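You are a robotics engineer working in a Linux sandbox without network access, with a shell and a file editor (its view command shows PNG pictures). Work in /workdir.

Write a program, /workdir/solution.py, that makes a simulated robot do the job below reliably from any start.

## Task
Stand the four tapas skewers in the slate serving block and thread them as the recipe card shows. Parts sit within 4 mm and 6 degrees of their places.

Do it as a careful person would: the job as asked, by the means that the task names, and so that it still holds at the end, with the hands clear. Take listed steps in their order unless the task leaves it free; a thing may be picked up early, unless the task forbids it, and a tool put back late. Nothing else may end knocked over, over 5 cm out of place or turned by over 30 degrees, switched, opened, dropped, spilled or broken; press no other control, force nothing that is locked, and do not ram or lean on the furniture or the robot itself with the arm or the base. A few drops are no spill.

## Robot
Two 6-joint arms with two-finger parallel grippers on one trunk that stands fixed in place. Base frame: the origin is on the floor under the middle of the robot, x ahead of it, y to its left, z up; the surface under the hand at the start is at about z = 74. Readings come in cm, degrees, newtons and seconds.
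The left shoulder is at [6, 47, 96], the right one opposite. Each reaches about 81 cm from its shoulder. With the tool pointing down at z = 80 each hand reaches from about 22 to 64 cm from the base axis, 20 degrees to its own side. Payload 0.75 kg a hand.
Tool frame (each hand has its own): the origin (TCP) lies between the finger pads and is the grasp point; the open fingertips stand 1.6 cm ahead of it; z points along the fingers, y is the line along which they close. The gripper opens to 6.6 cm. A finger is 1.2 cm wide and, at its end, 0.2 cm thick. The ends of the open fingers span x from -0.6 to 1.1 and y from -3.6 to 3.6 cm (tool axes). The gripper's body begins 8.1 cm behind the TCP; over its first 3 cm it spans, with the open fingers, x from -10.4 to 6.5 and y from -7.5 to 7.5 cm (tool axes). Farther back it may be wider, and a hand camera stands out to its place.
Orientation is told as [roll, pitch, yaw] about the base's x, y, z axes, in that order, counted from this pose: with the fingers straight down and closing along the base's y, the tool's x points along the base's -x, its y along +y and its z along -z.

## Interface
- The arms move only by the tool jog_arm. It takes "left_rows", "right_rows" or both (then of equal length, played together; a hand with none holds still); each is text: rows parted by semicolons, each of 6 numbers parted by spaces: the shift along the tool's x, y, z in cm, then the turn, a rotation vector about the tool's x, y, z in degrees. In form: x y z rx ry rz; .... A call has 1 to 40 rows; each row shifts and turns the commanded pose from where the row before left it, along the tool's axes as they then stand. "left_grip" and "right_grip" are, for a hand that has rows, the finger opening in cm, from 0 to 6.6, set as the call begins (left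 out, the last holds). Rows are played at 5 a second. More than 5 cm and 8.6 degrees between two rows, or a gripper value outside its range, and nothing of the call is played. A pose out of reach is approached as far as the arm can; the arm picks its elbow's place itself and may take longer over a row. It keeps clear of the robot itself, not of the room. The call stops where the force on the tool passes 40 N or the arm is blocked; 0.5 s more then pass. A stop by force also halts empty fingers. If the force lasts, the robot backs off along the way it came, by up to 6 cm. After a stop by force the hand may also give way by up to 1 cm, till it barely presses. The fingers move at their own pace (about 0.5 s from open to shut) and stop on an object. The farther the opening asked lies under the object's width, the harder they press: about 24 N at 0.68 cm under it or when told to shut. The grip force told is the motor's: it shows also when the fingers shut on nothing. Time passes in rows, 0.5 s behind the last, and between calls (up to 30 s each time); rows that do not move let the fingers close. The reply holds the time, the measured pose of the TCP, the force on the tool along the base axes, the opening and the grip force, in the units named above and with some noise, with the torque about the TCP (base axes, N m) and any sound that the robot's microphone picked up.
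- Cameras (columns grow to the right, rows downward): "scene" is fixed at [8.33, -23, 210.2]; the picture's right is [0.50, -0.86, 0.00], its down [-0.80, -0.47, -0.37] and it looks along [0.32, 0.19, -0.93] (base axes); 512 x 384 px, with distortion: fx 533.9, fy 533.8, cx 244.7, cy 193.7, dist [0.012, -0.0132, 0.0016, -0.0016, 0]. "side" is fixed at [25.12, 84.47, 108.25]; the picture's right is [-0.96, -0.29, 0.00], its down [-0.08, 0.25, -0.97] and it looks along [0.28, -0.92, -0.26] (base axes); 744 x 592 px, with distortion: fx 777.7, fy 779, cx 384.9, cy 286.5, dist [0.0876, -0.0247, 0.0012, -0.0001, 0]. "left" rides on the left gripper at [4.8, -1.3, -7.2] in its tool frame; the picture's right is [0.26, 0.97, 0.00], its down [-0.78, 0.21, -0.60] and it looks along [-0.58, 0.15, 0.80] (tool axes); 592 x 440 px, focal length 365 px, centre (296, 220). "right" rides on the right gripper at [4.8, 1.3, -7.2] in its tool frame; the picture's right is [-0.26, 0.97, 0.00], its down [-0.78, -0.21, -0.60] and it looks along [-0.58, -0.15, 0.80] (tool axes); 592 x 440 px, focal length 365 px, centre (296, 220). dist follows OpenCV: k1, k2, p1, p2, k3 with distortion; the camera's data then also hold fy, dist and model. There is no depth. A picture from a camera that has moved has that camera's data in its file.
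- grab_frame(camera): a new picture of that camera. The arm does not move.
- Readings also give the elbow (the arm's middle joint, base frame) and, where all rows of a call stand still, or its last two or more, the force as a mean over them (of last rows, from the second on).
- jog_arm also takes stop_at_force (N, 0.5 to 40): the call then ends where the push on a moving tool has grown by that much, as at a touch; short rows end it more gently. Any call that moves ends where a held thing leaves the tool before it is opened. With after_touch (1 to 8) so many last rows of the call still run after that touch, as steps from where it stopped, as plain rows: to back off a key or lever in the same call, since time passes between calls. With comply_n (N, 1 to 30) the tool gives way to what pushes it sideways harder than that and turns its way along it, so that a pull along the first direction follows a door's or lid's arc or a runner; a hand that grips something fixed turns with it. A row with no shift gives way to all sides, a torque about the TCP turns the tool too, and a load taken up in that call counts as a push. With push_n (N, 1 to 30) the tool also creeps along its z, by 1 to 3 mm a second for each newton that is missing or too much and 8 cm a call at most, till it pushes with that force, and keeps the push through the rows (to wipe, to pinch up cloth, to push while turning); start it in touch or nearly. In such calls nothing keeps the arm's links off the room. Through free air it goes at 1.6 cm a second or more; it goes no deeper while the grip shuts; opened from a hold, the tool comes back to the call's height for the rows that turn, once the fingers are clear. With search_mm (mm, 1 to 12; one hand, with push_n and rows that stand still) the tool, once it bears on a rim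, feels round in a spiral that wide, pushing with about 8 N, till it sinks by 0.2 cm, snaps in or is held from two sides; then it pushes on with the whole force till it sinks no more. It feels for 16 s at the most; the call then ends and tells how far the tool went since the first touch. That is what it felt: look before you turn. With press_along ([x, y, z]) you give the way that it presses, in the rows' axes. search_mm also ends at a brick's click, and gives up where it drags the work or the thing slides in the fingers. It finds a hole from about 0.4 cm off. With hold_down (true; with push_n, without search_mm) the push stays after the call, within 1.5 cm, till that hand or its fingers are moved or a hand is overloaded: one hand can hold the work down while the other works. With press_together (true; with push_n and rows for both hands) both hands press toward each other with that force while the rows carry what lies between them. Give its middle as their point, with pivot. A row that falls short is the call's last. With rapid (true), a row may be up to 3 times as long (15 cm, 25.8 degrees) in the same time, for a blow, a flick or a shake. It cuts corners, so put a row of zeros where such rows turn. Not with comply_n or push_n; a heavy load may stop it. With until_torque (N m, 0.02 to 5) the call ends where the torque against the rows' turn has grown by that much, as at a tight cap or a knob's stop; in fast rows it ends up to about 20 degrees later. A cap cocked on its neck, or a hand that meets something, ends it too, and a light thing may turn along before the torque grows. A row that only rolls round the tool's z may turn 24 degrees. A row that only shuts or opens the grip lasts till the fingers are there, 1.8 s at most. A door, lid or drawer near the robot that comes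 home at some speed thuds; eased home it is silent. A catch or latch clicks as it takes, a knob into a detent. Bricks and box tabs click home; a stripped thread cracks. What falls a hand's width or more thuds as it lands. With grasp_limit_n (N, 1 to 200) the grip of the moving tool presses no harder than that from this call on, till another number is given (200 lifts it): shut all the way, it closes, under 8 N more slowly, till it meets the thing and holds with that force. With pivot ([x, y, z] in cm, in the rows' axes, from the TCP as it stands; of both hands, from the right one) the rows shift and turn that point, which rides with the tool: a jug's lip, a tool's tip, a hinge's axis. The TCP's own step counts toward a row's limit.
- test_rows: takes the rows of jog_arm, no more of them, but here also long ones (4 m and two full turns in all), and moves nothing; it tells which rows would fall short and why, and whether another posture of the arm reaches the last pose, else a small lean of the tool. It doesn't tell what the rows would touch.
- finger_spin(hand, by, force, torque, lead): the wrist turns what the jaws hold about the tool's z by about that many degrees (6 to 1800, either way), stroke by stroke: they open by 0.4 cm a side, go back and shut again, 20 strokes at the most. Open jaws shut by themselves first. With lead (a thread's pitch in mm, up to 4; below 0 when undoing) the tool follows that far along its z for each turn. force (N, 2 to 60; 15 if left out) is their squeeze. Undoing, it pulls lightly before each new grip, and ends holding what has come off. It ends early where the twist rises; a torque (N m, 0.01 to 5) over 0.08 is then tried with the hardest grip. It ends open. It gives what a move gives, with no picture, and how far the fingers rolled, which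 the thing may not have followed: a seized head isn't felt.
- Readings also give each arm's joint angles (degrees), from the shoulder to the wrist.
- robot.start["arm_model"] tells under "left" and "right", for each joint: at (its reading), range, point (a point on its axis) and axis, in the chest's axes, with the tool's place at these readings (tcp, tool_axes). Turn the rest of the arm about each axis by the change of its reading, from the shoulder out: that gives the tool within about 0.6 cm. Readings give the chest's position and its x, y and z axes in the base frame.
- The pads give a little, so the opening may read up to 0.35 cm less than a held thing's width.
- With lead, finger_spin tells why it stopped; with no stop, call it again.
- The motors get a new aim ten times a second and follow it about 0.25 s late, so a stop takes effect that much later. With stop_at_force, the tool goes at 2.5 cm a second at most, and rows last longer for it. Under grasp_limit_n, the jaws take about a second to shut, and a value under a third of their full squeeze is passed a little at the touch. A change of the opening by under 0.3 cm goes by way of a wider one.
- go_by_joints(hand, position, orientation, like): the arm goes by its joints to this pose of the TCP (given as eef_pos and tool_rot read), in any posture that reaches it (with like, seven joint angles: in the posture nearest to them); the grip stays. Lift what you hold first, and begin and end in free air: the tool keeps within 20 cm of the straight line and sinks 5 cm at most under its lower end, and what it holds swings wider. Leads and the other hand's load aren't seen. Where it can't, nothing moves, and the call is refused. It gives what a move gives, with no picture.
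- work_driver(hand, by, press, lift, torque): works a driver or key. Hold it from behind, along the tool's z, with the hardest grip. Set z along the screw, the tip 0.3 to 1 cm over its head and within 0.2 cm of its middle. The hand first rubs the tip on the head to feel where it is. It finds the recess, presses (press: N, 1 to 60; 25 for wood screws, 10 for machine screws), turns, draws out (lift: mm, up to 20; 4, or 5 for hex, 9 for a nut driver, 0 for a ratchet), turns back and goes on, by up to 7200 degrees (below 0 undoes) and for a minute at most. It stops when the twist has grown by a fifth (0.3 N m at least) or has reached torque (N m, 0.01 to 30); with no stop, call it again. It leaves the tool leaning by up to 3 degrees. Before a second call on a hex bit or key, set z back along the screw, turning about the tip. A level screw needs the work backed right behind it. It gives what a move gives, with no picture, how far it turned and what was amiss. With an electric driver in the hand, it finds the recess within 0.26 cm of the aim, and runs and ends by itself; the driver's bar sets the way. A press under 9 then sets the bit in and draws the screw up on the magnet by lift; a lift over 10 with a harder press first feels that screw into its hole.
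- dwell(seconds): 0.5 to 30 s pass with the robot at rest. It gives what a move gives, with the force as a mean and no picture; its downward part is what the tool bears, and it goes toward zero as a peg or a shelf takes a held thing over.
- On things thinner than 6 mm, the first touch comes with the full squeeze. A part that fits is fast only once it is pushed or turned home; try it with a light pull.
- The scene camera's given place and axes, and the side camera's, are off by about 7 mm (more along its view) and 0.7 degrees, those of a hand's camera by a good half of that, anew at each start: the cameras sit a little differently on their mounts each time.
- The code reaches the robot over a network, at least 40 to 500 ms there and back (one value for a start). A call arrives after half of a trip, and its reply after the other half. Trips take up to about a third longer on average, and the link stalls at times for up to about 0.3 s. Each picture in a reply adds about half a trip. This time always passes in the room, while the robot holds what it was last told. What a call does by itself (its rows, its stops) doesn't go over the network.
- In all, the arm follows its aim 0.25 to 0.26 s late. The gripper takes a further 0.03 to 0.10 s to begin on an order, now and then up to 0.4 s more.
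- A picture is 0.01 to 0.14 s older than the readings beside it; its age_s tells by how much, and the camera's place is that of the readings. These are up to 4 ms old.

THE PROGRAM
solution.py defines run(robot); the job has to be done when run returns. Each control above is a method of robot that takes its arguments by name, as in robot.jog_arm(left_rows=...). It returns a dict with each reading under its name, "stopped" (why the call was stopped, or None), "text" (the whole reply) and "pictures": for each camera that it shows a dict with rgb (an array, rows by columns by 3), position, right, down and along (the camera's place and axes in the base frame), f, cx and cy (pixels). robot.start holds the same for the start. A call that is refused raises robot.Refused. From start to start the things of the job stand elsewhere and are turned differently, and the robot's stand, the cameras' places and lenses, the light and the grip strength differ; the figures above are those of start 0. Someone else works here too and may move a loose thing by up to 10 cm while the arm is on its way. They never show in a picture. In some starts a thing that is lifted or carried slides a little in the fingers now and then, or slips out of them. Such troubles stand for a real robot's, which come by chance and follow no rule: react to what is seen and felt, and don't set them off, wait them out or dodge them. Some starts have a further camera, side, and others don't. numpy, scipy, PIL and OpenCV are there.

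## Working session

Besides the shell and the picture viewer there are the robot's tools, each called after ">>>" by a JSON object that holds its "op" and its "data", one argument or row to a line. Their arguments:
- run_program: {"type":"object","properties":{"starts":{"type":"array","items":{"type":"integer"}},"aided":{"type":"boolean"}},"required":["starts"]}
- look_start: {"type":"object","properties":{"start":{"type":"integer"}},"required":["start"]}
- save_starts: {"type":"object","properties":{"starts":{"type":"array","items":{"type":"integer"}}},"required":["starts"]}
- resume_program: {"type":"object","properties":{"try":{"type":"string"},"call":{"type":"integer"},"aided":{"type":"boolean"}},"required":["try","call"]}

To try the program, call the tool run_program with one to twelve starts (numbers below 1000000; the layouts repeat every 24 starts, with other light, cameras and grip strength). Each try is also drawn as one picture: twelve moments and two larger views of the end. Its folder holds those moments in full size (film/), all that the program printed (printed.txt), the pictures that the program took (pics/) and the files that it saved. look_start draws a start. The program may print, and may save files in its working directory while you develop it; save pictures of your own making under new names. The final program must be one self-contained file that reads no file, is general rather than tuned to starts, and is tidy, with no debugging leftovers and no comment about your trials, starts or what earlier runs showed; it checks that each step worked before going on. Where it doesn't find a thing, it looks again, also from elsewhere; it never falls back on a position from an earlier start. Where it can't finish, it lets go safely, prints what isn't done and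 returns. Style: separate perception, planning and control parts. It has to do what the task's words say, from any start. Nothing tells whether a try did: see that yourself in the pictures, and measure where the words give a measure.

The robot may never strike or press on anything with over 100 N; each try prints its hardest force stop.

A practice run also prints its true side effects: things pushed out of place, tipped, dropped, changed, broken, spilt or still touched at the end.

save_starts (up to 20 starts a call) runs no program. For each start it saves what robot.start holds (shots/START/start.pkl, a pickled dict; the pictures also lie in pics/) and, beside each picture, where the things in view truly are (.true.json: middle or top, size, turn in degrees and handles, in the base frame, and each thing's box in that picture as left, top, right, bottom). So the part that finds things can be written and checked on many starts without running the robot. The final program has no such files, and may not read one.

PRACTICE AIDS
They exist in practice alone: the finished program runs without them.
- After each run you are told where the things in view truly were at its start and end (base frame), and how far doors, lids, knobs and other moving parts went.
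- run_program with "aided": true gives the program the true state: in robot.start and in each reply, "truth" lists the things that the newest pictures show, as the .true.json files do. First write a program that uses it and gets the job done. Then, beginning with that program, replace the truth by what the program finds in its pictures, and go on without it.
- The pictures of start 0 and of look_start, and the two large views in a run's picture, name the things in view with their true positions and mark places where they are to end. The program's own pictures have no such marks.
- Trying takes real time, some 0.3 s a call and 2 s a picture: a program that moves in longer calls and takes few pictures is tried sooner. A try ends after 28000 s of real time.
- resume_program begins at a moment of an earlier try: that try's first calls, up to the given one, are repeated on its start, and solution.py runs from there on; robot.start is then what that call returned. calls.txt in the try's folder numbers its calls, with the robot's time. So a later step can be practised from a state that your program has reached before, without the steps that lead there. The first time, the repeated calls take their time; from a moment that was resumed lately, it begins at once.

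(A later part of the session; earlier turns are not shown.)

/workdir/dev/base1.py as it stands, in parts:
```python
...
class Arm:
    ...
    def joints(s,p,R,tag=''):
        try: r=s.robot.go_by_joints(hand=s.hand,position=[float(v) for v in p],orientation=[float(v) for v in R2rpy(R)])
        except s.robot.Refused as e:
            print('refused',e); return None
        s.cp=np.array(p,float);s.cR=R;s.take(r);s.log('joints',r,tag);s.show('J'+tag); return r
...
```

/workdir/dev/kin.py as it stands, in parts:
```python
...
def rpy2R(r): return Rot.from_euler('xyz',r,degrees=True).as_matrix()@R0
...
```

View /workdir/view/a.png

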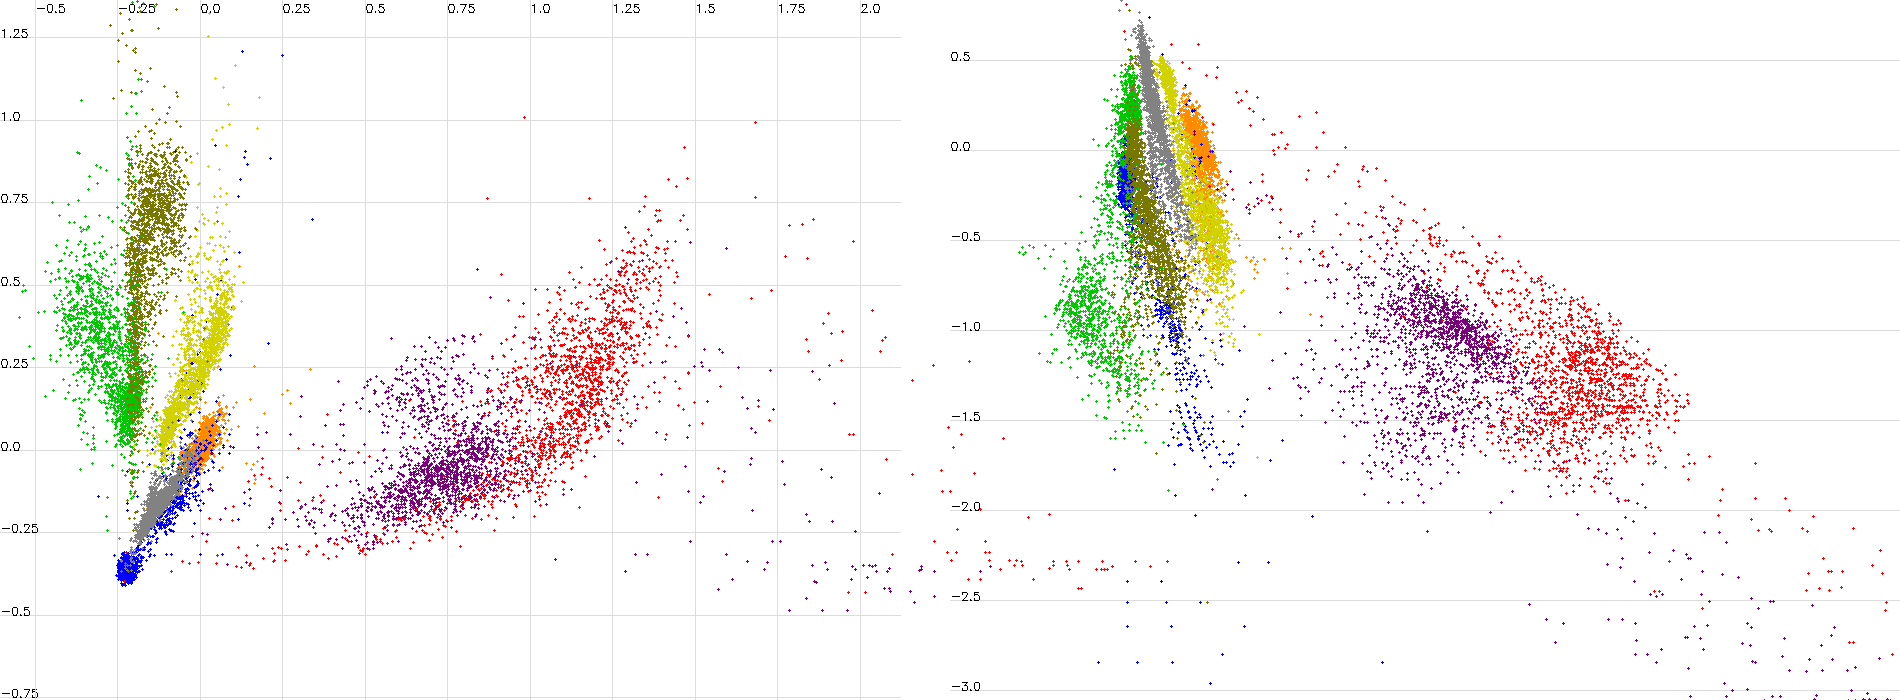

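```bash
cd /workdir; mkdir -p src; cat > src/10_geometry.py <<'E'
import itertools
from collections import namedtuple

import cv2
import numpy as np
from scipy.optimize import least_squares
from scipy.spatial import ConvexHull
from scipy.spatial.transform import Rotation

# =============================================================================
# Geometry: rigid frames (4 x 4 matrices; cm and radians) and the arm's linkage
# =============================================================================

UP = np.array([0.0, 0.0, 1.0])
HANDS = ("left", "right")
TOOL_DOWN = np.diag([-1.0, 1.0, -1.0])
SHOULDER = {"left": np.array([6.0, 47.0, 96.0]), "right": np.array([6.0, -47.0, 96.0])}
UPPER_ARM = np.array([5.955, 0.0, 30.0])
FOREARM = 30.0
HAND_LENGTH = 19.974
LINK_TO_TOOL = np.array([[0.0, 0.0, 1.0], [0.0, 1.0, 0.0], [-1.0, 0.0, 0.0]])


def unit(v):
    v = np.asarray(v, float)
    return v / np.maximum(np.linalg.norm(v, axis=-1, keepdims=True), 1e-12)


def about(axis, angle):
    """Rotation matrices about coordinate axis 0, 1 or 2."""
    angle = np.asarray(angle, float)
    i, j = (axis + 1) % 3, (axis + 2) % 3
    matrix = np.zeros(angle.shape + (3, 3))
    matrix[..., axis, axis] = 1.0
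    matrix[..., i, i] = matrix[..., j, j] = np.cos(angle)
    matrix[..., j, i] = np.sin(angle)
    matrix[..., i, j] = -np.sin(angle)
    return matrix


def turn(vector):
    return Rotation.from_rotvec(vector).as_matrix()


def turn_vector(matrix):
    return Rotation.from_matrix(matrix).as_rotvec()


def turn_between(a, b):
    """The smallest rotation that takes direction a to direction b."""
    axis = np.cross(a, b)
    return turn(unit(axis) * np.arctan2(np.linalg.norm(axis), np.dot(a, b)))


def frame(position=(0.0, 0.0, 0.0), rotation=np.eye(3)):
    position, rotation = np.asarray(position, float), np.asarray(rotation, float)
    pose = np.zeros(np.broadcast_shapes(position.shape[:-1], rotation.shape[:-2]) + (4, 4))
    pose[..., :3, :3], pose[..., :3, 3], pose[..., 3, 3] = rotation, position, 1.0
    return pose


def place(pose):
    return pose[..., :3, 3]


def axes(pose):
    return pose[..., :3, :3]


def inverse(pose):
    back = np.swapaxes(axes(pose), -1, -2)
    return frame(-(back @ place(pose)[..., None])[..., 0], back)


def carry(pose, points):
    """Points given in a frame (or in each of several), expressed outside it."""
    return points @ np.swapaxes(axes(pose), -1, -2) + place(pose)[..., None, :]


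def shifted(pose, offset):
    return frame(place(pose) + offset, axes(pose))


def nudge(twist):
    """The frame for a small turn (first three numbers) and shift (last three)."""
    return frame(twist[..., 3:], turn(twist[..., :3]))


def twist_of(pose):
    return np.concatenate([turn_vector(axes(pose)), place(pose)], axis=-1)


def between(start, end, fractions):
    """Poses on the straight way from start to end."""
    fractions = np.asarray(fractions, float)[:, None]
    swing = turn_vector(axes(end) @ axes(start).T)
    return frame(place(start) + fractions * (place(end) - place(start)), turn(fractions * swing) @ axes(start))


def gap(a, b):
    """Distance and angle between two poses."""
    return np.linalg.norm(place(a) - place(b)), np.linalg.norm(turn_vector(axes(a).T @ axes(b)))


def heading_of(vector):
    return np.arctan2(vector[..., 1], vector[..., 0])


def tilt_of(pose):
    """Angle between a frame's z axis and the vertical, whichever end is up."""
    return np.arccos(np.clip(np.abs(pose[..., 2, 2]), 0.0, 1.0))


def leaning(heading, lean, roll=0.0):
    """Tool axes with the fingers leaning from straight down toward a heading."""
    return about(2, heading) @ about(1, -np.asarray(lean, float)) @ TOOL_DOWN @ about(2, roll)


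def pose_from_reading(position, angles):
    return frame(position, Rotation.from_euler("xyz", angles, degrees=True).as_matrix() @ TOOL_DOWN)


def reading_angles(pose):
    return Rotation.from_matrix(axes(pose) @ TOOL_DOWN).as_euler("xyz", degrees=True)


def linkage(hand, joints):
    """Elbow, wrist, the forearm's axes and the tool's pose for given joint angles."""
    upper = about(2, joints[..., 0]) @ about(1, joints[..., 1])
    elbow = SHOULDER[hand] + upper @ UPPER_ARM
    fore = upper @ about(1, joints[..., 2])
    wrist = elbow + FOREARM * fore[..., 0]
    last = fore @ about(0, joints[..., 3]) @ about(1, joints[..., 4]) @ about(0, joints[..., 5])
    return elbow, wrist, fore, frame(wrist + HAND_LENGTH * last[..., 0], last @ LINK_TO_TOOL)


def forward(hand, joints):
    return linkage(hand, joints)[3]


def wrist_offset(hand, pose):
    return place(pose) - HAND_LENGTH * pose[..., :3, 2] - SHOULDER[hand]


def backward(hand, pose):
    """Joint angles (elbow up) for a tool pose; the arm is stretched where it is out of reach."""
    wrist = wrist_offset(hand, pose)
    span, upper = np.linalg.norm(wrist, axis=-1), np.linalg.norm(UPPER_ARM)
    waist = heading_of(wrist)
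    rise = np.arcsin(wrist[..., 2] / span)
    at_shoulder = np.arccos(np.clip((upper**2 + span**2 - FOREARM**2) / (2 * upper * span), -1, 1))
    at_wrist = np.arccos(np.clip((FOREARM**2 + span**2 - upper**2) / (2 * FOREARM * span), -1, 1))
    shoulder = np.arctan2(UPPER_ARM[2], UPPER_ARM[0]) - rise - at_shoulder
    droop = at_wrist - rise
    rest = np.swapaxes(about(2, waist) @ about(1, droop), -1, -2) @ axes(pose) @ LINK_TO_TOOL.T
    return np.stack([waist, shoulder, droop - shoulder, np.arctan2(rest[..., 1, 0], -rest[..., 2, 0]),
                     np.arccos(np.clip(rest[..., 0, 0], -1, 1)), np.arctan2(rest[..., 0, 1], rest[..., 0, 2])], -1)


def gravity_load(hand, joints):
    """The weight's torque on each joint, as a share of what it is with the arm stretched."""
    elbow, wrist, fore, tool = linkage(hand, joints)
    across = fore[..., 1]
    wrist_across = (fore @ about(0, joints[..., 3]))[..., 1]
    hand_mass = wrist + 0.45 * (place(tool) - wrist)
    fore_mass = 0.5 * (elbow + wrist)

    def torque(axis, pivot, mass_place):
        return np.sum(np.cross(mass_place - pivot, -UP) * axis, -1)

    base = SHOULDER[hand]
    load = np.zeros(joints.shape)
    load[..., 1] = (0.4 * torque(across, base, elbow) + 0.75 * torque(across, base, fore_mass)
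                    + torque(across, base, hand_mass)) / 115.0
    load[..., 2] = (0.75 * torque(across, elbow, fore_mass) + torque(across, elbow, hand_mass)) / 50.0
    load[..., 3] = torque(fore[..., 0], wrist, hand_mass) / 9.0
    load[..., 4] = torque(wrist_across, wrist, hand_mass) / 9.0
    return load


class Convex:
    """A convex body given by its corners."""

    def __init__(self, corners):
        self.corners = np.asarray(corners, float)
        planes = np.unique(ConvexHull(self.corners).equations.round(5), axis=0)
        self.normals, self.offsets = planes[:, :3], planes[:, 3]

    def distance(self, points):
        """A lower bound on the distance from the body; negative inside."""
        return (points @ self.normals.T + self.offsets).max(-1)

    def cuts(self, eye, points, margin=0.0):
        """Whether the sight lines from an eye to points pass through the body."""
        start = eye @ self.normals.T + self.offsets - margin
        slope = (points - eye) @ self.normals.T
        slope = np.where(np.abs(slope) < 1e-9, 1e-9, slope)
        crossing = -start / slope
        enters = np.where(slope < 0, crossing, 0.0).max(-1)
        leaves = np.where(slope > 0, crossing, 1.0).min(-1)
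        return enters < leaves


def box_corners(x, y, z):
    return np.array(list(itertools.product(x, y, z)), float)


E
cat > tools/bulge.py <<'E'
import sys; sys.path.insert(0,'tools')
from blockfit import *
P=load('runs/006_start17'); p=[p for p in P if p['e']['tag']=='finger'][9]
r=p['e']['r'];cam=r['cams']['right'];R=rpy2R(r['right_tool_rot']); C=R.T@p['C']@Rot.from_rotvec(np.radians([0.277,-0.373,0.067])).as_matrix(); t=R.T@(p['t']-r['right_eef_pos'])+[0.16,0.024,-0.147]
for u in ((256,163),(160,284),(120,290),(90,300),(65,330),(53,370),(58,410),(72,440),(250,219)):
    d=C@[(u[0]-CX)/F,(u[1]-CY)/F,1]; n=np.array([0,1,-.0975]); k=(-(2.21/2+.0975*1.65)-t@n)/(d@n); print(u,(t+k*d))
E
python3 tools/bulge.py
```

```text
(256, 163) [ 0.77 -1.1   1.71]
(160, 284) [ 1.86 -1.63 -3.74]
(120, 290) [ 2.4  -1.69 -4.32]
(90, 300) [ 2.67 -1.72 -4.7 ]
(65, 330) [ 2.71 -1.76 -5.11]
(53, 370) [ 2.56 -1.8  -5.45]
(58, 410) [ 2.27 -1.82 -5.68]
(72, 440) [ 1.93 -1.83 -5.8 ]
(250, 219) [ 0.19 -1.28 -0.1 ]
```

```bash
cd /workdir && ls && ls src tools dev runs && cat src/10_geometry.py
```

```text
dev
pics
runs
shots
solution.py
src
start0
tools
view
dev:
base0.py
base1.py
kin.py

runs:
002_start1
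004_start0
005_start19
005_start20
005_start5
006_start17
007_start10

src:
10_geometry.py

tools:
blockfit.py
bulge.py
calrun.py
carve.py
colors.py
errmodel.py
fingerfit.py
mont.py
sysid.py
truth.py
import itertools
from collections import namedtuple

import cv2
import numpy as np
from scipy.optimize import least_squares
from scipy.spatial import ConvexHull
from scipy.spatial.transform import Rotation

# =============================================================================
# Geometry: rigid frames (4 x 4 matrices; cm and radians) and the arm's linkage
# =============================================================================

UP = np.array([0.0, 0.0, 1.0])
HANDS = ("left", "right")
TOOL_DOWN = np.diag([-1.0, 1.0, -1.0])
SHOULDER = {"left": np.array([6.0, 47.0, 96.0]), "right": np.array([6.0, -47.0, 96.0])}
UPPER_ARM = np.array([5.955, 0.0, 30.0])
FOREARM = 30.0
HAND_LENGTH = 19.974
LINK_TO_TOOL = np.array([[0.0, 0.0, 1.0], [0.0, 1.0, 0.0], [-1.0, 0.0, 0.0]])


def unit(v):
    v = np.asarray(v, float)
    return v / np.maximum(np.linalg.norm(v, axis=-1, keepdims=True), 1e-12)


def about(axis, angle):
    """Rotation matrices about coordinate axis 0, 1 or 2."""
    angle = np.asarray(angle, float)
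    i, j = (axis + 1) % 3, (axis + 2) % 3
    matrix = np.zeros(angle.shape + (3, 3))
    matrix[..., axis, axis] = 1.0
    matrix[..., i, i] = matrix[..., j, j] = np.cos(angle)
    matrix[..., j, i] = np.sin(angle)
    matrix[..., i, j] = -np.sin(angle)
    return matrix


def turn(vector):
    return Rotation.from_rotvec(vector).as_matrix()


def turn_vector(matrix):
    return Rotation.from_matrix(matrix).as_rotvec()


def turn_between(a, b):
    """The smallest rotation that takes direction a to direction b."""
    axis = np.cross(a, b)
    return turn(unit(axis) * np.arctan2(np.linalg.norm(axis), np.dot(a, b)))


def frame(position=(0.0, 0.0, 0.0), rotation=np.eye(3)):
    position, rotation = np.asarray(position, float), np.asarray(rotation, float)
    pose = np.zeros(np.broadcast_shapes(position.shape[:-1], rotation.shape[:-2]) + (4, 4))
    pose[..., :3, :3], pose[..., :3, 3], pose[..., 3, 3] = rotation, position, 1.0
    return pose


def place(pose):
    return pose[..., :3, 3]


def axes(pose):
    return pose[..., :3, :3]


def inverse(pose):
    back = np.swapaxes(axes(pose), -1, -2)
    return frame(-(back @ place(pose)[..., None])[..., 0], back)


def carry(pose, points):
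    """Points given in a frame (or in each of several), expressed outside it."""
    return points @ np.swapaxes(axes(pose), -1, -2) + place(pose)[..., None, :]


def shifted(pose, offset):
    return frame(place(pose) + offset, axes(pose))


def nudge(twist):
    """The frame for a small turn (first three numbers) and shift (last three)."""
    return frame(twist[..., 3:], turn(twist[..., :3]))


def twist_of(pose):
    return np.concatenate([turn_vector(axes(pose)), place(pose)], axis=-1)


def between(start, end, fractions):
    """Poses on the straight way from start to end."""
    fractions = np.asarray(fractions, float)[:, None]
    swing = turn_vector(axes(end) @ axes(start).T)
    return frame(place(start) + fractions * (place(end) - place(start)), turn(fractions * swing) @ axes(start))


def gap(a, b):
    """Distance and angle between two poses."""
    return np.linalg.norm(place(a) - place(b)), np.linalg.norm(turn_vector(axes(a).T @ axes(b)))


def heading_of(vector):
    return np.arctan2(vector[..., 1], vector[..., 0])


def tilt_of(pose):
    """Angle between a frame's z axis and the vertical, whichever end is up."""
    return np.arccos(np.clip(np.abs(pose[..., 2, 2]), 0.0, 1.0))


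def leaning(heading, lean, roll=0.0):
    """Tool axes with the fingers leaning from straight down toward a heading."""
    return about(2, heading) @ about(1, -np.asarray(lean, float)) @ TOOL_DOWN @ about(2, roll)


def pose_from_reading(position, angles):
    return frame(position, Rotation.from_euler("xyz", angles, degrees=True).as_matrix() @ TOOL_DOWN)


def reading_angles(pose):
    return Rotation.from_matrix(axes(pose) @ TOOL_DOWN).as_euler("xyz", degrees=True)


def linkage(hand, joints):
    """Elbow, wrist, the forearm's axes and the tool's pose for given joint angles."""
    upper = about(2, joints[..., 0]) @ about(1, joints[..., 1])
    elbow = SHOULDER[hand] + upper @ UPPER_ARM
    fore = upper @ about(1, joints[..., 2])
    wrist = elbow + FOREARM * fore[..., 0]
    last = fore @ about(0, joints[..., 3]) @ about(1, joints[..., 4]) @ about(0, joints[..., 5])
    return elbow, wrist, fore, frame(wrist + HAND_LENGTH * last[..., 0], last @ LINK_TO_TOOL)


def forward(hand, joints):
    return linkage(hand, joints)[3]


def wrist_offset(hand, pose):
    return place(pose) - HAND_LENGTH * pose[..., :3, 2] - SHOULDER[hand]


def backward(hand, pose):
    """Joint angles (elbow up) for a tool pose; the arm is stretched where it is out of reach."""
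    wrist = wrist_offset(hand, pose)
    span, upper = np.linalg.norm(wrist, axis=-1), np.linalg.norm(UPPER_ARM)
    waist = heading_of(wrist)
    rise = np.arcsin(wrist[..., 2] / span)
    at_shoulder = np.arccos(np.clip((upper**2 + span**2 - FOREARM**2) / (2 * upper * span), -1, 1))
    at_wrist = np.arccos(np.clip((FOREARM**2 + span**2 - upper**2) / (2 * FOREARM * span), -1, 1))
    shoulder = np.arctan2(UPPER_ARM[2], UPPER_ARM[0]) - rise - at_shoulder
    droop = at_wrist - rise
    rest = np.swapaxes(about(2, waist) @ about(1, droop), -1, -2) @ axes(pose) @ LINK_TO_TOOL.T
    return np.stack([waist, shoulder, droop - shoulder, np.arctan2(rest[..., 1, 0], -rest[..., 2, 0]),
                     np.arccos(np.clip(rest[..., 0, 0], -1, 1)), np.arctan2(rest[..., 0, 1], rest[..., 0, 2])], -1)


def gravity_load(hand, joints):
    """The weight's torque on each joint, as a share of what it is with the arm stretched."""
    elbow, wrist, fore, tool = linkage(hand, joints)
    across = fore[..., 1]
    wrist_across = (fore @ about(0, joints[..., 3]))[..., 1]
    hand_mass = wrist + 0.45 * (place(tool) - wrist)
    fore_mass = 0.5 * (elbow + wrist)

    def torque(axis, pivot, mass_place):
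        return np.sum(np.cross(mass_place - pivot, -UP) * axis, -1)

    base = SHOULDER[hand]
    load = np.zeros(joints.shape)
    load[..., 1] = (0.4 * torque(across, base, elbow) + 0.75 * torque(across, base, fore_mass)
                    + torque(across, base, hand_mass)) / 115.0
    load[..., 2] = (0.75 * torque(across, elbow, fore_mass) + torque(across, elbow, hand_mass)) / 50.0
    load[..., 3] = torque(fore[..., 0], wrist, hand_mass) / 9.0
    load[..., 4] = torque(wrist_across, wrist, hand_mass) / 9.0
    return load


class Convex:
    """A convex body given by its corners."""

    def __init__(self, corners):
        self.corners = np.asarray(corners, float)
        planes = np.unique(ConvexHull(self.corners).equations.round(5), axis=0)
        self.normals, self.offsets = planes[:, :3], planes[:, 3]

    def distance(self, points):
        """A lower bound on the distance from the body; negative inside."""
        return (points @ self.normals.T + self.offsets).max(-1)

    def cuts(self, eye, points, margin=0.0):
        """Whether the sight lines from an eye to points pass through the body."""
        start = eye @ self.normals.T + self.offsets - margin
        slope = (points - eye) @ self.normals.T
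        slope = np.where(np.abs(slope) < 1e-9, 1e-9, slope)
        crossing = -start / slope
        enters = np.where(slope < 0, crossing, 0.0).max(-1)
        leaves = np.where(slope > 0, crossing, 1.0).min(-1)
        return enters < leaves


def box_corners(x, y, z):
    return np.array(list(itertools.product(x, y, z)), float)
```

```bash
cd /workdir && cat dev/base1.py && cat tools/truth.py && cat tools/mont.py && cat tools/blockfit.py && cat tools/errmodel.py
```

```text
import time,pickle,cv2
LOG=[];QUIET=True
def clean(r): 
    d={k:v for k,v in r.items() if k!='pictures'}
    d['cams']={c:{a:b for a,b in p.items() if a!='rgb'} for c,p in r.get('pictures',{}).items()}
    return d
class Arm:
    def __init__(s,robot,hand):
        s.robot=robot; s.hand=hand; s.take(robot.start); s.cp=s.p.copy(); s.cR=s.R.copy()
    def take(s,r):
        s.r=r; s.p=np.array(r[s.hand+'_eef_pos'],float); s.R=rpy2R(r[s.hand+'_tool_rot'])
    def log(s,kind,r,tag=''):
        LOG.append(dict(kind=kind,hand=s.hand,cp=s.cp.copy(),cR=s.cR.copy(),r=clean(r),tag=tag,n=s.robot._n))
    def rows(s,p,R,step=3.,ang=7.,hold=0):
        p=np.array(p,float)
        rv=Rot.from_matrix(s.cR.T@R).as_rotvec()
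        n=max(1,int(np.ceil(max(np.linalg.norm(p-s.cp)/step,np.degrees(np.linalg.norm(rv))/ang))))
        out=[];Rk=s.cR;d=(p-s.cp)/n
        for k in range(n):
            out.append(np.r_[Rk.T@d,np.degrees(rv/n)]); Rk=Rk@Rot.from_rotvec(rv/n).as_matrix()
        s.cp=p;s.cR=R
        return out+[np.zeros(6)]*hold
    def play(s,rows,grip=None,tag='',**kw):
        kw[s.hand+'_rows']=';'.join(' '.join('%.4f'%v for v in r) for r in rows)
        if grip is not None: kw[s.hand+'_grip']=grip
        r=s.robot.jog_arm(**kw); s.take(r); s.log('jog',r,tag)
        return r
    def show(s,tag):
        if QUIET and not s.r["stopped"]: return
        r=s.r
        print(tag,s.hand,'t',r['clock'],'cmd',s.cp.round(2),'err',(s.p-s.cp).round(2),'rot',np.degrees(Rot.from_matrix(s.R@s.cR.T).as_rotvec()).round(1),'F',r[s.hand+'_force'],'w',r[s.hand+'_grip_width'],r[s.hand+'_grip_force'],r['stopped'])
    def go(s,p,R=None,step=3.,hold=0,grip=None,tag='',**kw):
        r=s.play(s.rows(p,s.cR if R is None else R,step,hold=hold),grip,tag,**kw); s.show(tag); return r
    def joints(s,p,R,tag=''):
        try: r=s.robot.go_by_joints(hand=s.hand,position=[float(v) for v in p],orientation=[float(v) for v in R2rpy(R)])
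        except s.robot.Refused as e:
            print('refused',e); return None
        s.cp=np.array(p,float);s.cR=R;s.take(r);s.log('joints',r,tag);s.show('J'+tag); return r
    def look(s,cam=None,tag=''):
        r=s.robot.grab_frame(camera=cam or s.hand); d=clean(s.r); d.update(clean(r)); d['pictures']=r['pictures']; s.log('pic',d,tag); return r
def save(): pickle.dump(LOG,open('log.pkl','wb'))
import json,glob,pickle
def truth(s):
    T={}
    for f in glob.glob(f'shots/{s}/pics/000_*.true.json'):
        for t in json.load(open(f))['things']:
            T[(t['name'],tuple(t['centre']))]=t
    return sorted(T.values(),key=lambda t:t['name'])
if __name__=='__main__':
  for s in range(24):
    T=truth(s)
    st=pickle.load(open(f'shots/{s}/start.pkl','rb'))
    print('==',s,len(T),list(st['pictures']),st['pictures']['scene']['position'],st['pictures'].get('side',{}).get('position'))
    b=[t for t in T if 'slate' in t['name']][0]
    sk=[t for t in T if 'skewer' in t['name']]
    print('  block',b['centre'],b['yaw'],b['size'],' skew',[k['centre'] for k in sk][::3], [k['tilt'] for k in sk])
    print('  ',' '.join(f"{t['name'].split()[-1 if t['name'][0] in 'gp' and 'gher' not in t['name'] or 'cherry' in t['name'] else 0][:4]}({t['centre'][0]:.0f},{t['centre'][1]:.0f},{t['foot_top_z'][0]}{'' if t['tilt']==0 else ' T%d'%t['tilt']})" for t in T if t not in sk and t is not b))
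import sys, cv2, numpy as np
def mont(files, cols, out, scale=1.0, labels=None):
    ims=[cv2.imread(f) if isinstance(f,str) else f for f in files]
    ims=[cv2.resize(i,None,fx=scale,fy=scale,interpolation=cv2.INTER_CUBIC if scale>1 else cv2.INTER_AREA) for i in ims]
    h=max(i.shape[0] for i in ims); w=max(i.shape[1] for i in ims)
    rows=(len(ims)+cols-1)//cols
    M=np.zeros((rows*h,cols*w,3),np.uint8)
    for k,i in enumerate(ims):
        r,c=divmod(k,cols); M[r*h:r*h+i.shape[0],c*w:c*w+i.shape[1]]=i
        lab=labels[k] if labels else (files[k][-32:] if isinstance(files[k],str) else '')
        cv2.putText(M,lab,(c*w+3,r*h+14),cv2.FONT_HERSHEY_SIMPLEX,0.45,(0,255,255),1)
    cv2.imwrite(out,M)
if __name__=='__main__':
    mont(sys.argv[4:],int(sys.argv[2]),sys.argv[1],float(sys.argv[3]))
import sys,pickle,json,glob,cv2; sys.path.insert(0,'dev'); sys.path.insert(0,'tools')
from kin import *
from scipy.optimize import least_squares
from scipy.ndimage import map_coordinates, gaussian_filter1d
np.set_printoptions(precision=2,suppress=True,linewidth=200)
F=364.6;CX=295.5;CY=219.5
def proj(C,t,X):
    Y=(X-t)@C; return np.stack([F*Y[...,0]/Y[...,2]+CX,F*Y[...,1]/Y[...,2]+CY],-1)
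def load(run):
    L=pickle.load(open(run+'/log.pkl','rb')); out=[]
    files=[f for f in sorted(glob.glob(run+'/pics/*.png')) if '/000_' not in f]
    for e in L:
        if e['kind']!='pic': continue
        for c,cam in e['r']['cams'].items():
            f=files[len(out)]
            C=np.c_[cam['right'],cam['down'],cam['along']]; u,s,v=np.linalg.svd(C)
            out.append(dict(file=f,cam=c,C=u@v,t=np.array(cam['position'],float),e=e))
    return out
def fit(img,mask,C,t,bc,yaw,draw=None):
    Rb=rz(np.radians(yaw)); W=lambda P: np.asarray(P,float)@Rb.T+bc
    lg=np.log(cv2.GaussianBlur(img.astype(np.float32),(0,0),.7)+8); br=lg[...,0]-lg[...,2]
    top=W([[13,4,1.7],[-13,4,1.7],[-13,-4,1.7],[13,-4,1.7]]); bot=top-[0,0,3.4]
    sl=((br>-0.2)&(lg[...,1]<5.1)).astype(np.float32)*2-1; sl[mask]=0
    T=np.zeros(br.shape,np.float32); cv2.fillPoly(T,[proj(C,t,top).round().astype(np.int32)],1)
    sc=cv2.matchTemplate(cv2.copyMakeBorder(sl,50,50,50,50,cv2.BORDER_CONSTANT,value=0),T,cv2.TM_CCORR)
    dy,dx=np.array(np.unravel_index(sc.argmax(),sc.shape))-50
    C=C@Rot.from_rotvec([dy/F,-dx/F,0]).as_matrix()
    for rad in (14,8,5,3,3):
        P=[];Q=[];N=[]
        edges=[(top[i],top[(i+1)%4]) for i in range(4)]
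        for i in range(4):
            n=Rb@[[0,1,0],[-1,0,0],[0,-1,0],[1,0,0]][i]
            if (t-top[i])@n>3 and rad<6: edges.append((bot[i],bot[(i+1)%4]))
        for a,b in edges:
            m=int(np.linalg.norm(a-b)*2.5); X=a+(b-a)*np.linspace(.04,.96,m)[:,None]; u=proj(C,t,X); d=u[-1]-u[0]; n=np.array([-d[1],d[0]])/np.linalg.norm(d)
            s=np.arange(-rad-2,rad+2.01,.5); S=u[:,None]+s[None,:,None]*n
            ok=~(map_coordinates(mask.astype(float),[S[...,1],S[...,0]],order=1,cval=1)>0).any(1)
            if rad>6: g=np.abs(np.gradient(map_coordinates(br,[S[...,1],S[...,0]],order=1),axis=1))
            else: g=sum(np.gradient(map_coordinates(cv2.GaussianBlur(img[...,c].astype(np.float32),(0,0),.7),[S[...,1],S[...,0]],order=1),axis=1)**2 for c in range(3))**.5
            g=gaussian_filter1d(g,1.2,axis=1); k=g[:,2:-2].argmax(1)+2; i=np.arange(m)
            den=g[i,k-1]-2*g[i,k]+g[i,k+1]; off=s[k]+.25*(g[i,k-1]-g[i,k+1])/np.minimum(den,-1e-9)
            ok&=np.abs(off)<rad
            P+=list(X[ok]);Q+=list((u+off[:,None]*n)[ok]);N+=[n]*ok.sum()
        P,Q,N=map(np.array,(P,Q,N))
        def res(x): return np.r_[((proj(Rot.from_rotvec(x[:3]).as_matrix()@C,t+x[3:],P)-Q)*N).sum(1),x[3:]*.3]
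        r=least_squares(res,np.zeros(6),loss='cauchy',f_scale=rad/6); x=r.x
        C=Rot.from_rotvec(x[:3]).as_matrix()@C;t=t+x[3:]
    e=r.fun[:-3]; ok=np.abs(e)<1
    if draw is not None:
        for q,o in zip(Q,ok): cv2.circle(draw,tuple(q.round().astype(int)),1,(0,255,0) if o else (0,0,255),-1)
    return C,t,P[ok],Q[ok],N[ok],np.std(e[ok]),ok.mean()
if __name__=='__main__':
    run=sys.argv[1]; pics=load(run)
    B=[t for t in pics[0]['e']['r']['truth'] if 'slate' in t['name']][0]
    for h in ('left','right'):
        ps=[p for p in pics if p['cam']==h]
        ims=[cv2.imread(p['file']) for p in ps]
        mask=cv2.dilate((np.percentile(np.array(ims[:16]).max(3),80,axis=0)<75).astype(np.uint8),np.ones((7,7)))>0
        for p,im in zip(ps,ims):
            C,t,P,Q,N,sd,fr=fit(im,mask,p['C'],p['t'],np.array(B['centre']),B['yaw'])
            p.update(Ct=C,tt=t,P=P,Q=Q,N=N,sd=sd,fr=fr)
            r=p['e']['r']; tp=np.array(r[h+'_eef_pos']); R=rpy2R(r[h+'_tool_rot']); q=ik(h,tp,R); p['q']=q
            D=C@p['C'].T; rv=np.degrees(Rot.from_matrix(D).as_rotvec()); dt=D@(tp-p['t'])+t-tp
            A=rz(q[0])
            if len(sys.argv)>2: print(h[0],np.degrees(q).round(0),'rot(arm)',A.T@rv,'tcp',A.T@dt,'%.2f %.2f %d'%(sd,fr,len(P)))
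    pickle.dump(pics,open(run+'/fit.pkl','wb'))
import sys; sys.path.insert(0,'tools')
from blockfit import *
def axes(h,q):
    R=rz(q[0]); A=[R[:,2]];P=[SH[h]]
    A.append(R[:,1]);P.append(SH[h]); R=R@ry(q[1]); e=SH[h]+R@np.array([5.955,0,30.])
    A.append(R[:,1]);P.append(e); R=R@ry(q[2]); w=e+R[:,0]*L2
    A.append(R[:,0]);P.append(w); R=R@rx(q[3]); A.append(R[:,1]);P.append(w); R=R@ry(q[4]); A.append(R[:,0]);P.append(w)
    return np.array(A),np.array(P),w+R[:,0]*L3,R@rx(q[5])@TOOL
def model(h,p,x,kind):
    A,P,tcp,R=p['ax']; J=np.cross(A,tcp-P)
    lever=np.cross(tcp-P,[0,0,-1.]); g=(lever*A).sum(1)/50
    d=np.radians(x[:6]+(x[18:24]*g if 'g' in kind else 0))
    if 'j' in kind:
        tp,Rt=fk(h,p['q']+d); D=Rt@R.T; dp=tp-tcp
    if 'f' in kind:
        tp,Rt=fk(h,p['q']+d); D=Rt@R.T; dp=np.radians(x[12:18])@J
    if 'b' in kind: dp=dp+x[24:27]
    if 'r' in kind: D=Rot.from_rotvec(np.radians(x[27:30])).as_matrix()@D
    C=D@p['C']@Rot.from_rotvec(np.radians(x[6:9])).as_matrix()
    t=tcp+dp+D@(p['t']-tcp+R@x[9:12])
    return C,t
def solve(h,ps,kind,prior=1):
    sig=np.r_[[3]*6,[.5]*3,[.3]*3,[2]*6,[1]*6,[.5]*3,[1]*3]*prior
    def res(x):
        return np.concatenate([((proj(*model(h,p,x,kind),p['P'][::3])-p['Q'][::3])*p['N'][::3]).sum(1) for p in ps]+[x/sig*.5])
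    r=least_squares(res,np.zeros(30),loss='soft_l1',f_scale=.5)
    return r.x,np.std(r.fun[:-30])
if __name__=='__main__':
  for run in sys.argv[1:]:
    pics=pickle.load(open(run+'/fit.pkl','rb'))
    B=[t for t in pics[0]['e']['r']['truth'] if 'slate' in t['name']][0]
    for h in ('left','right'):
        ps=[p for p in pics if p['cam']==h]
        for p in ps: p['ax']=axes(h,p['q'])
        good=[p for p in ps if p['fr']>.93 and len(p['P'])>160]
        print(run,h,len(good))
        for kind in ('j','jb','jgb','fb','fgb','fgbr'):
            x,sd=solve(h,good,kind)
            print('  ',kind,'%.2f'%sd,'dq',x[:6],'cam',x[6:12],*(['pos',x[12:18]] if 'f' in kind else []),*(['g',x[18:24]] if 'g' in kind else []),x[24:27])
```

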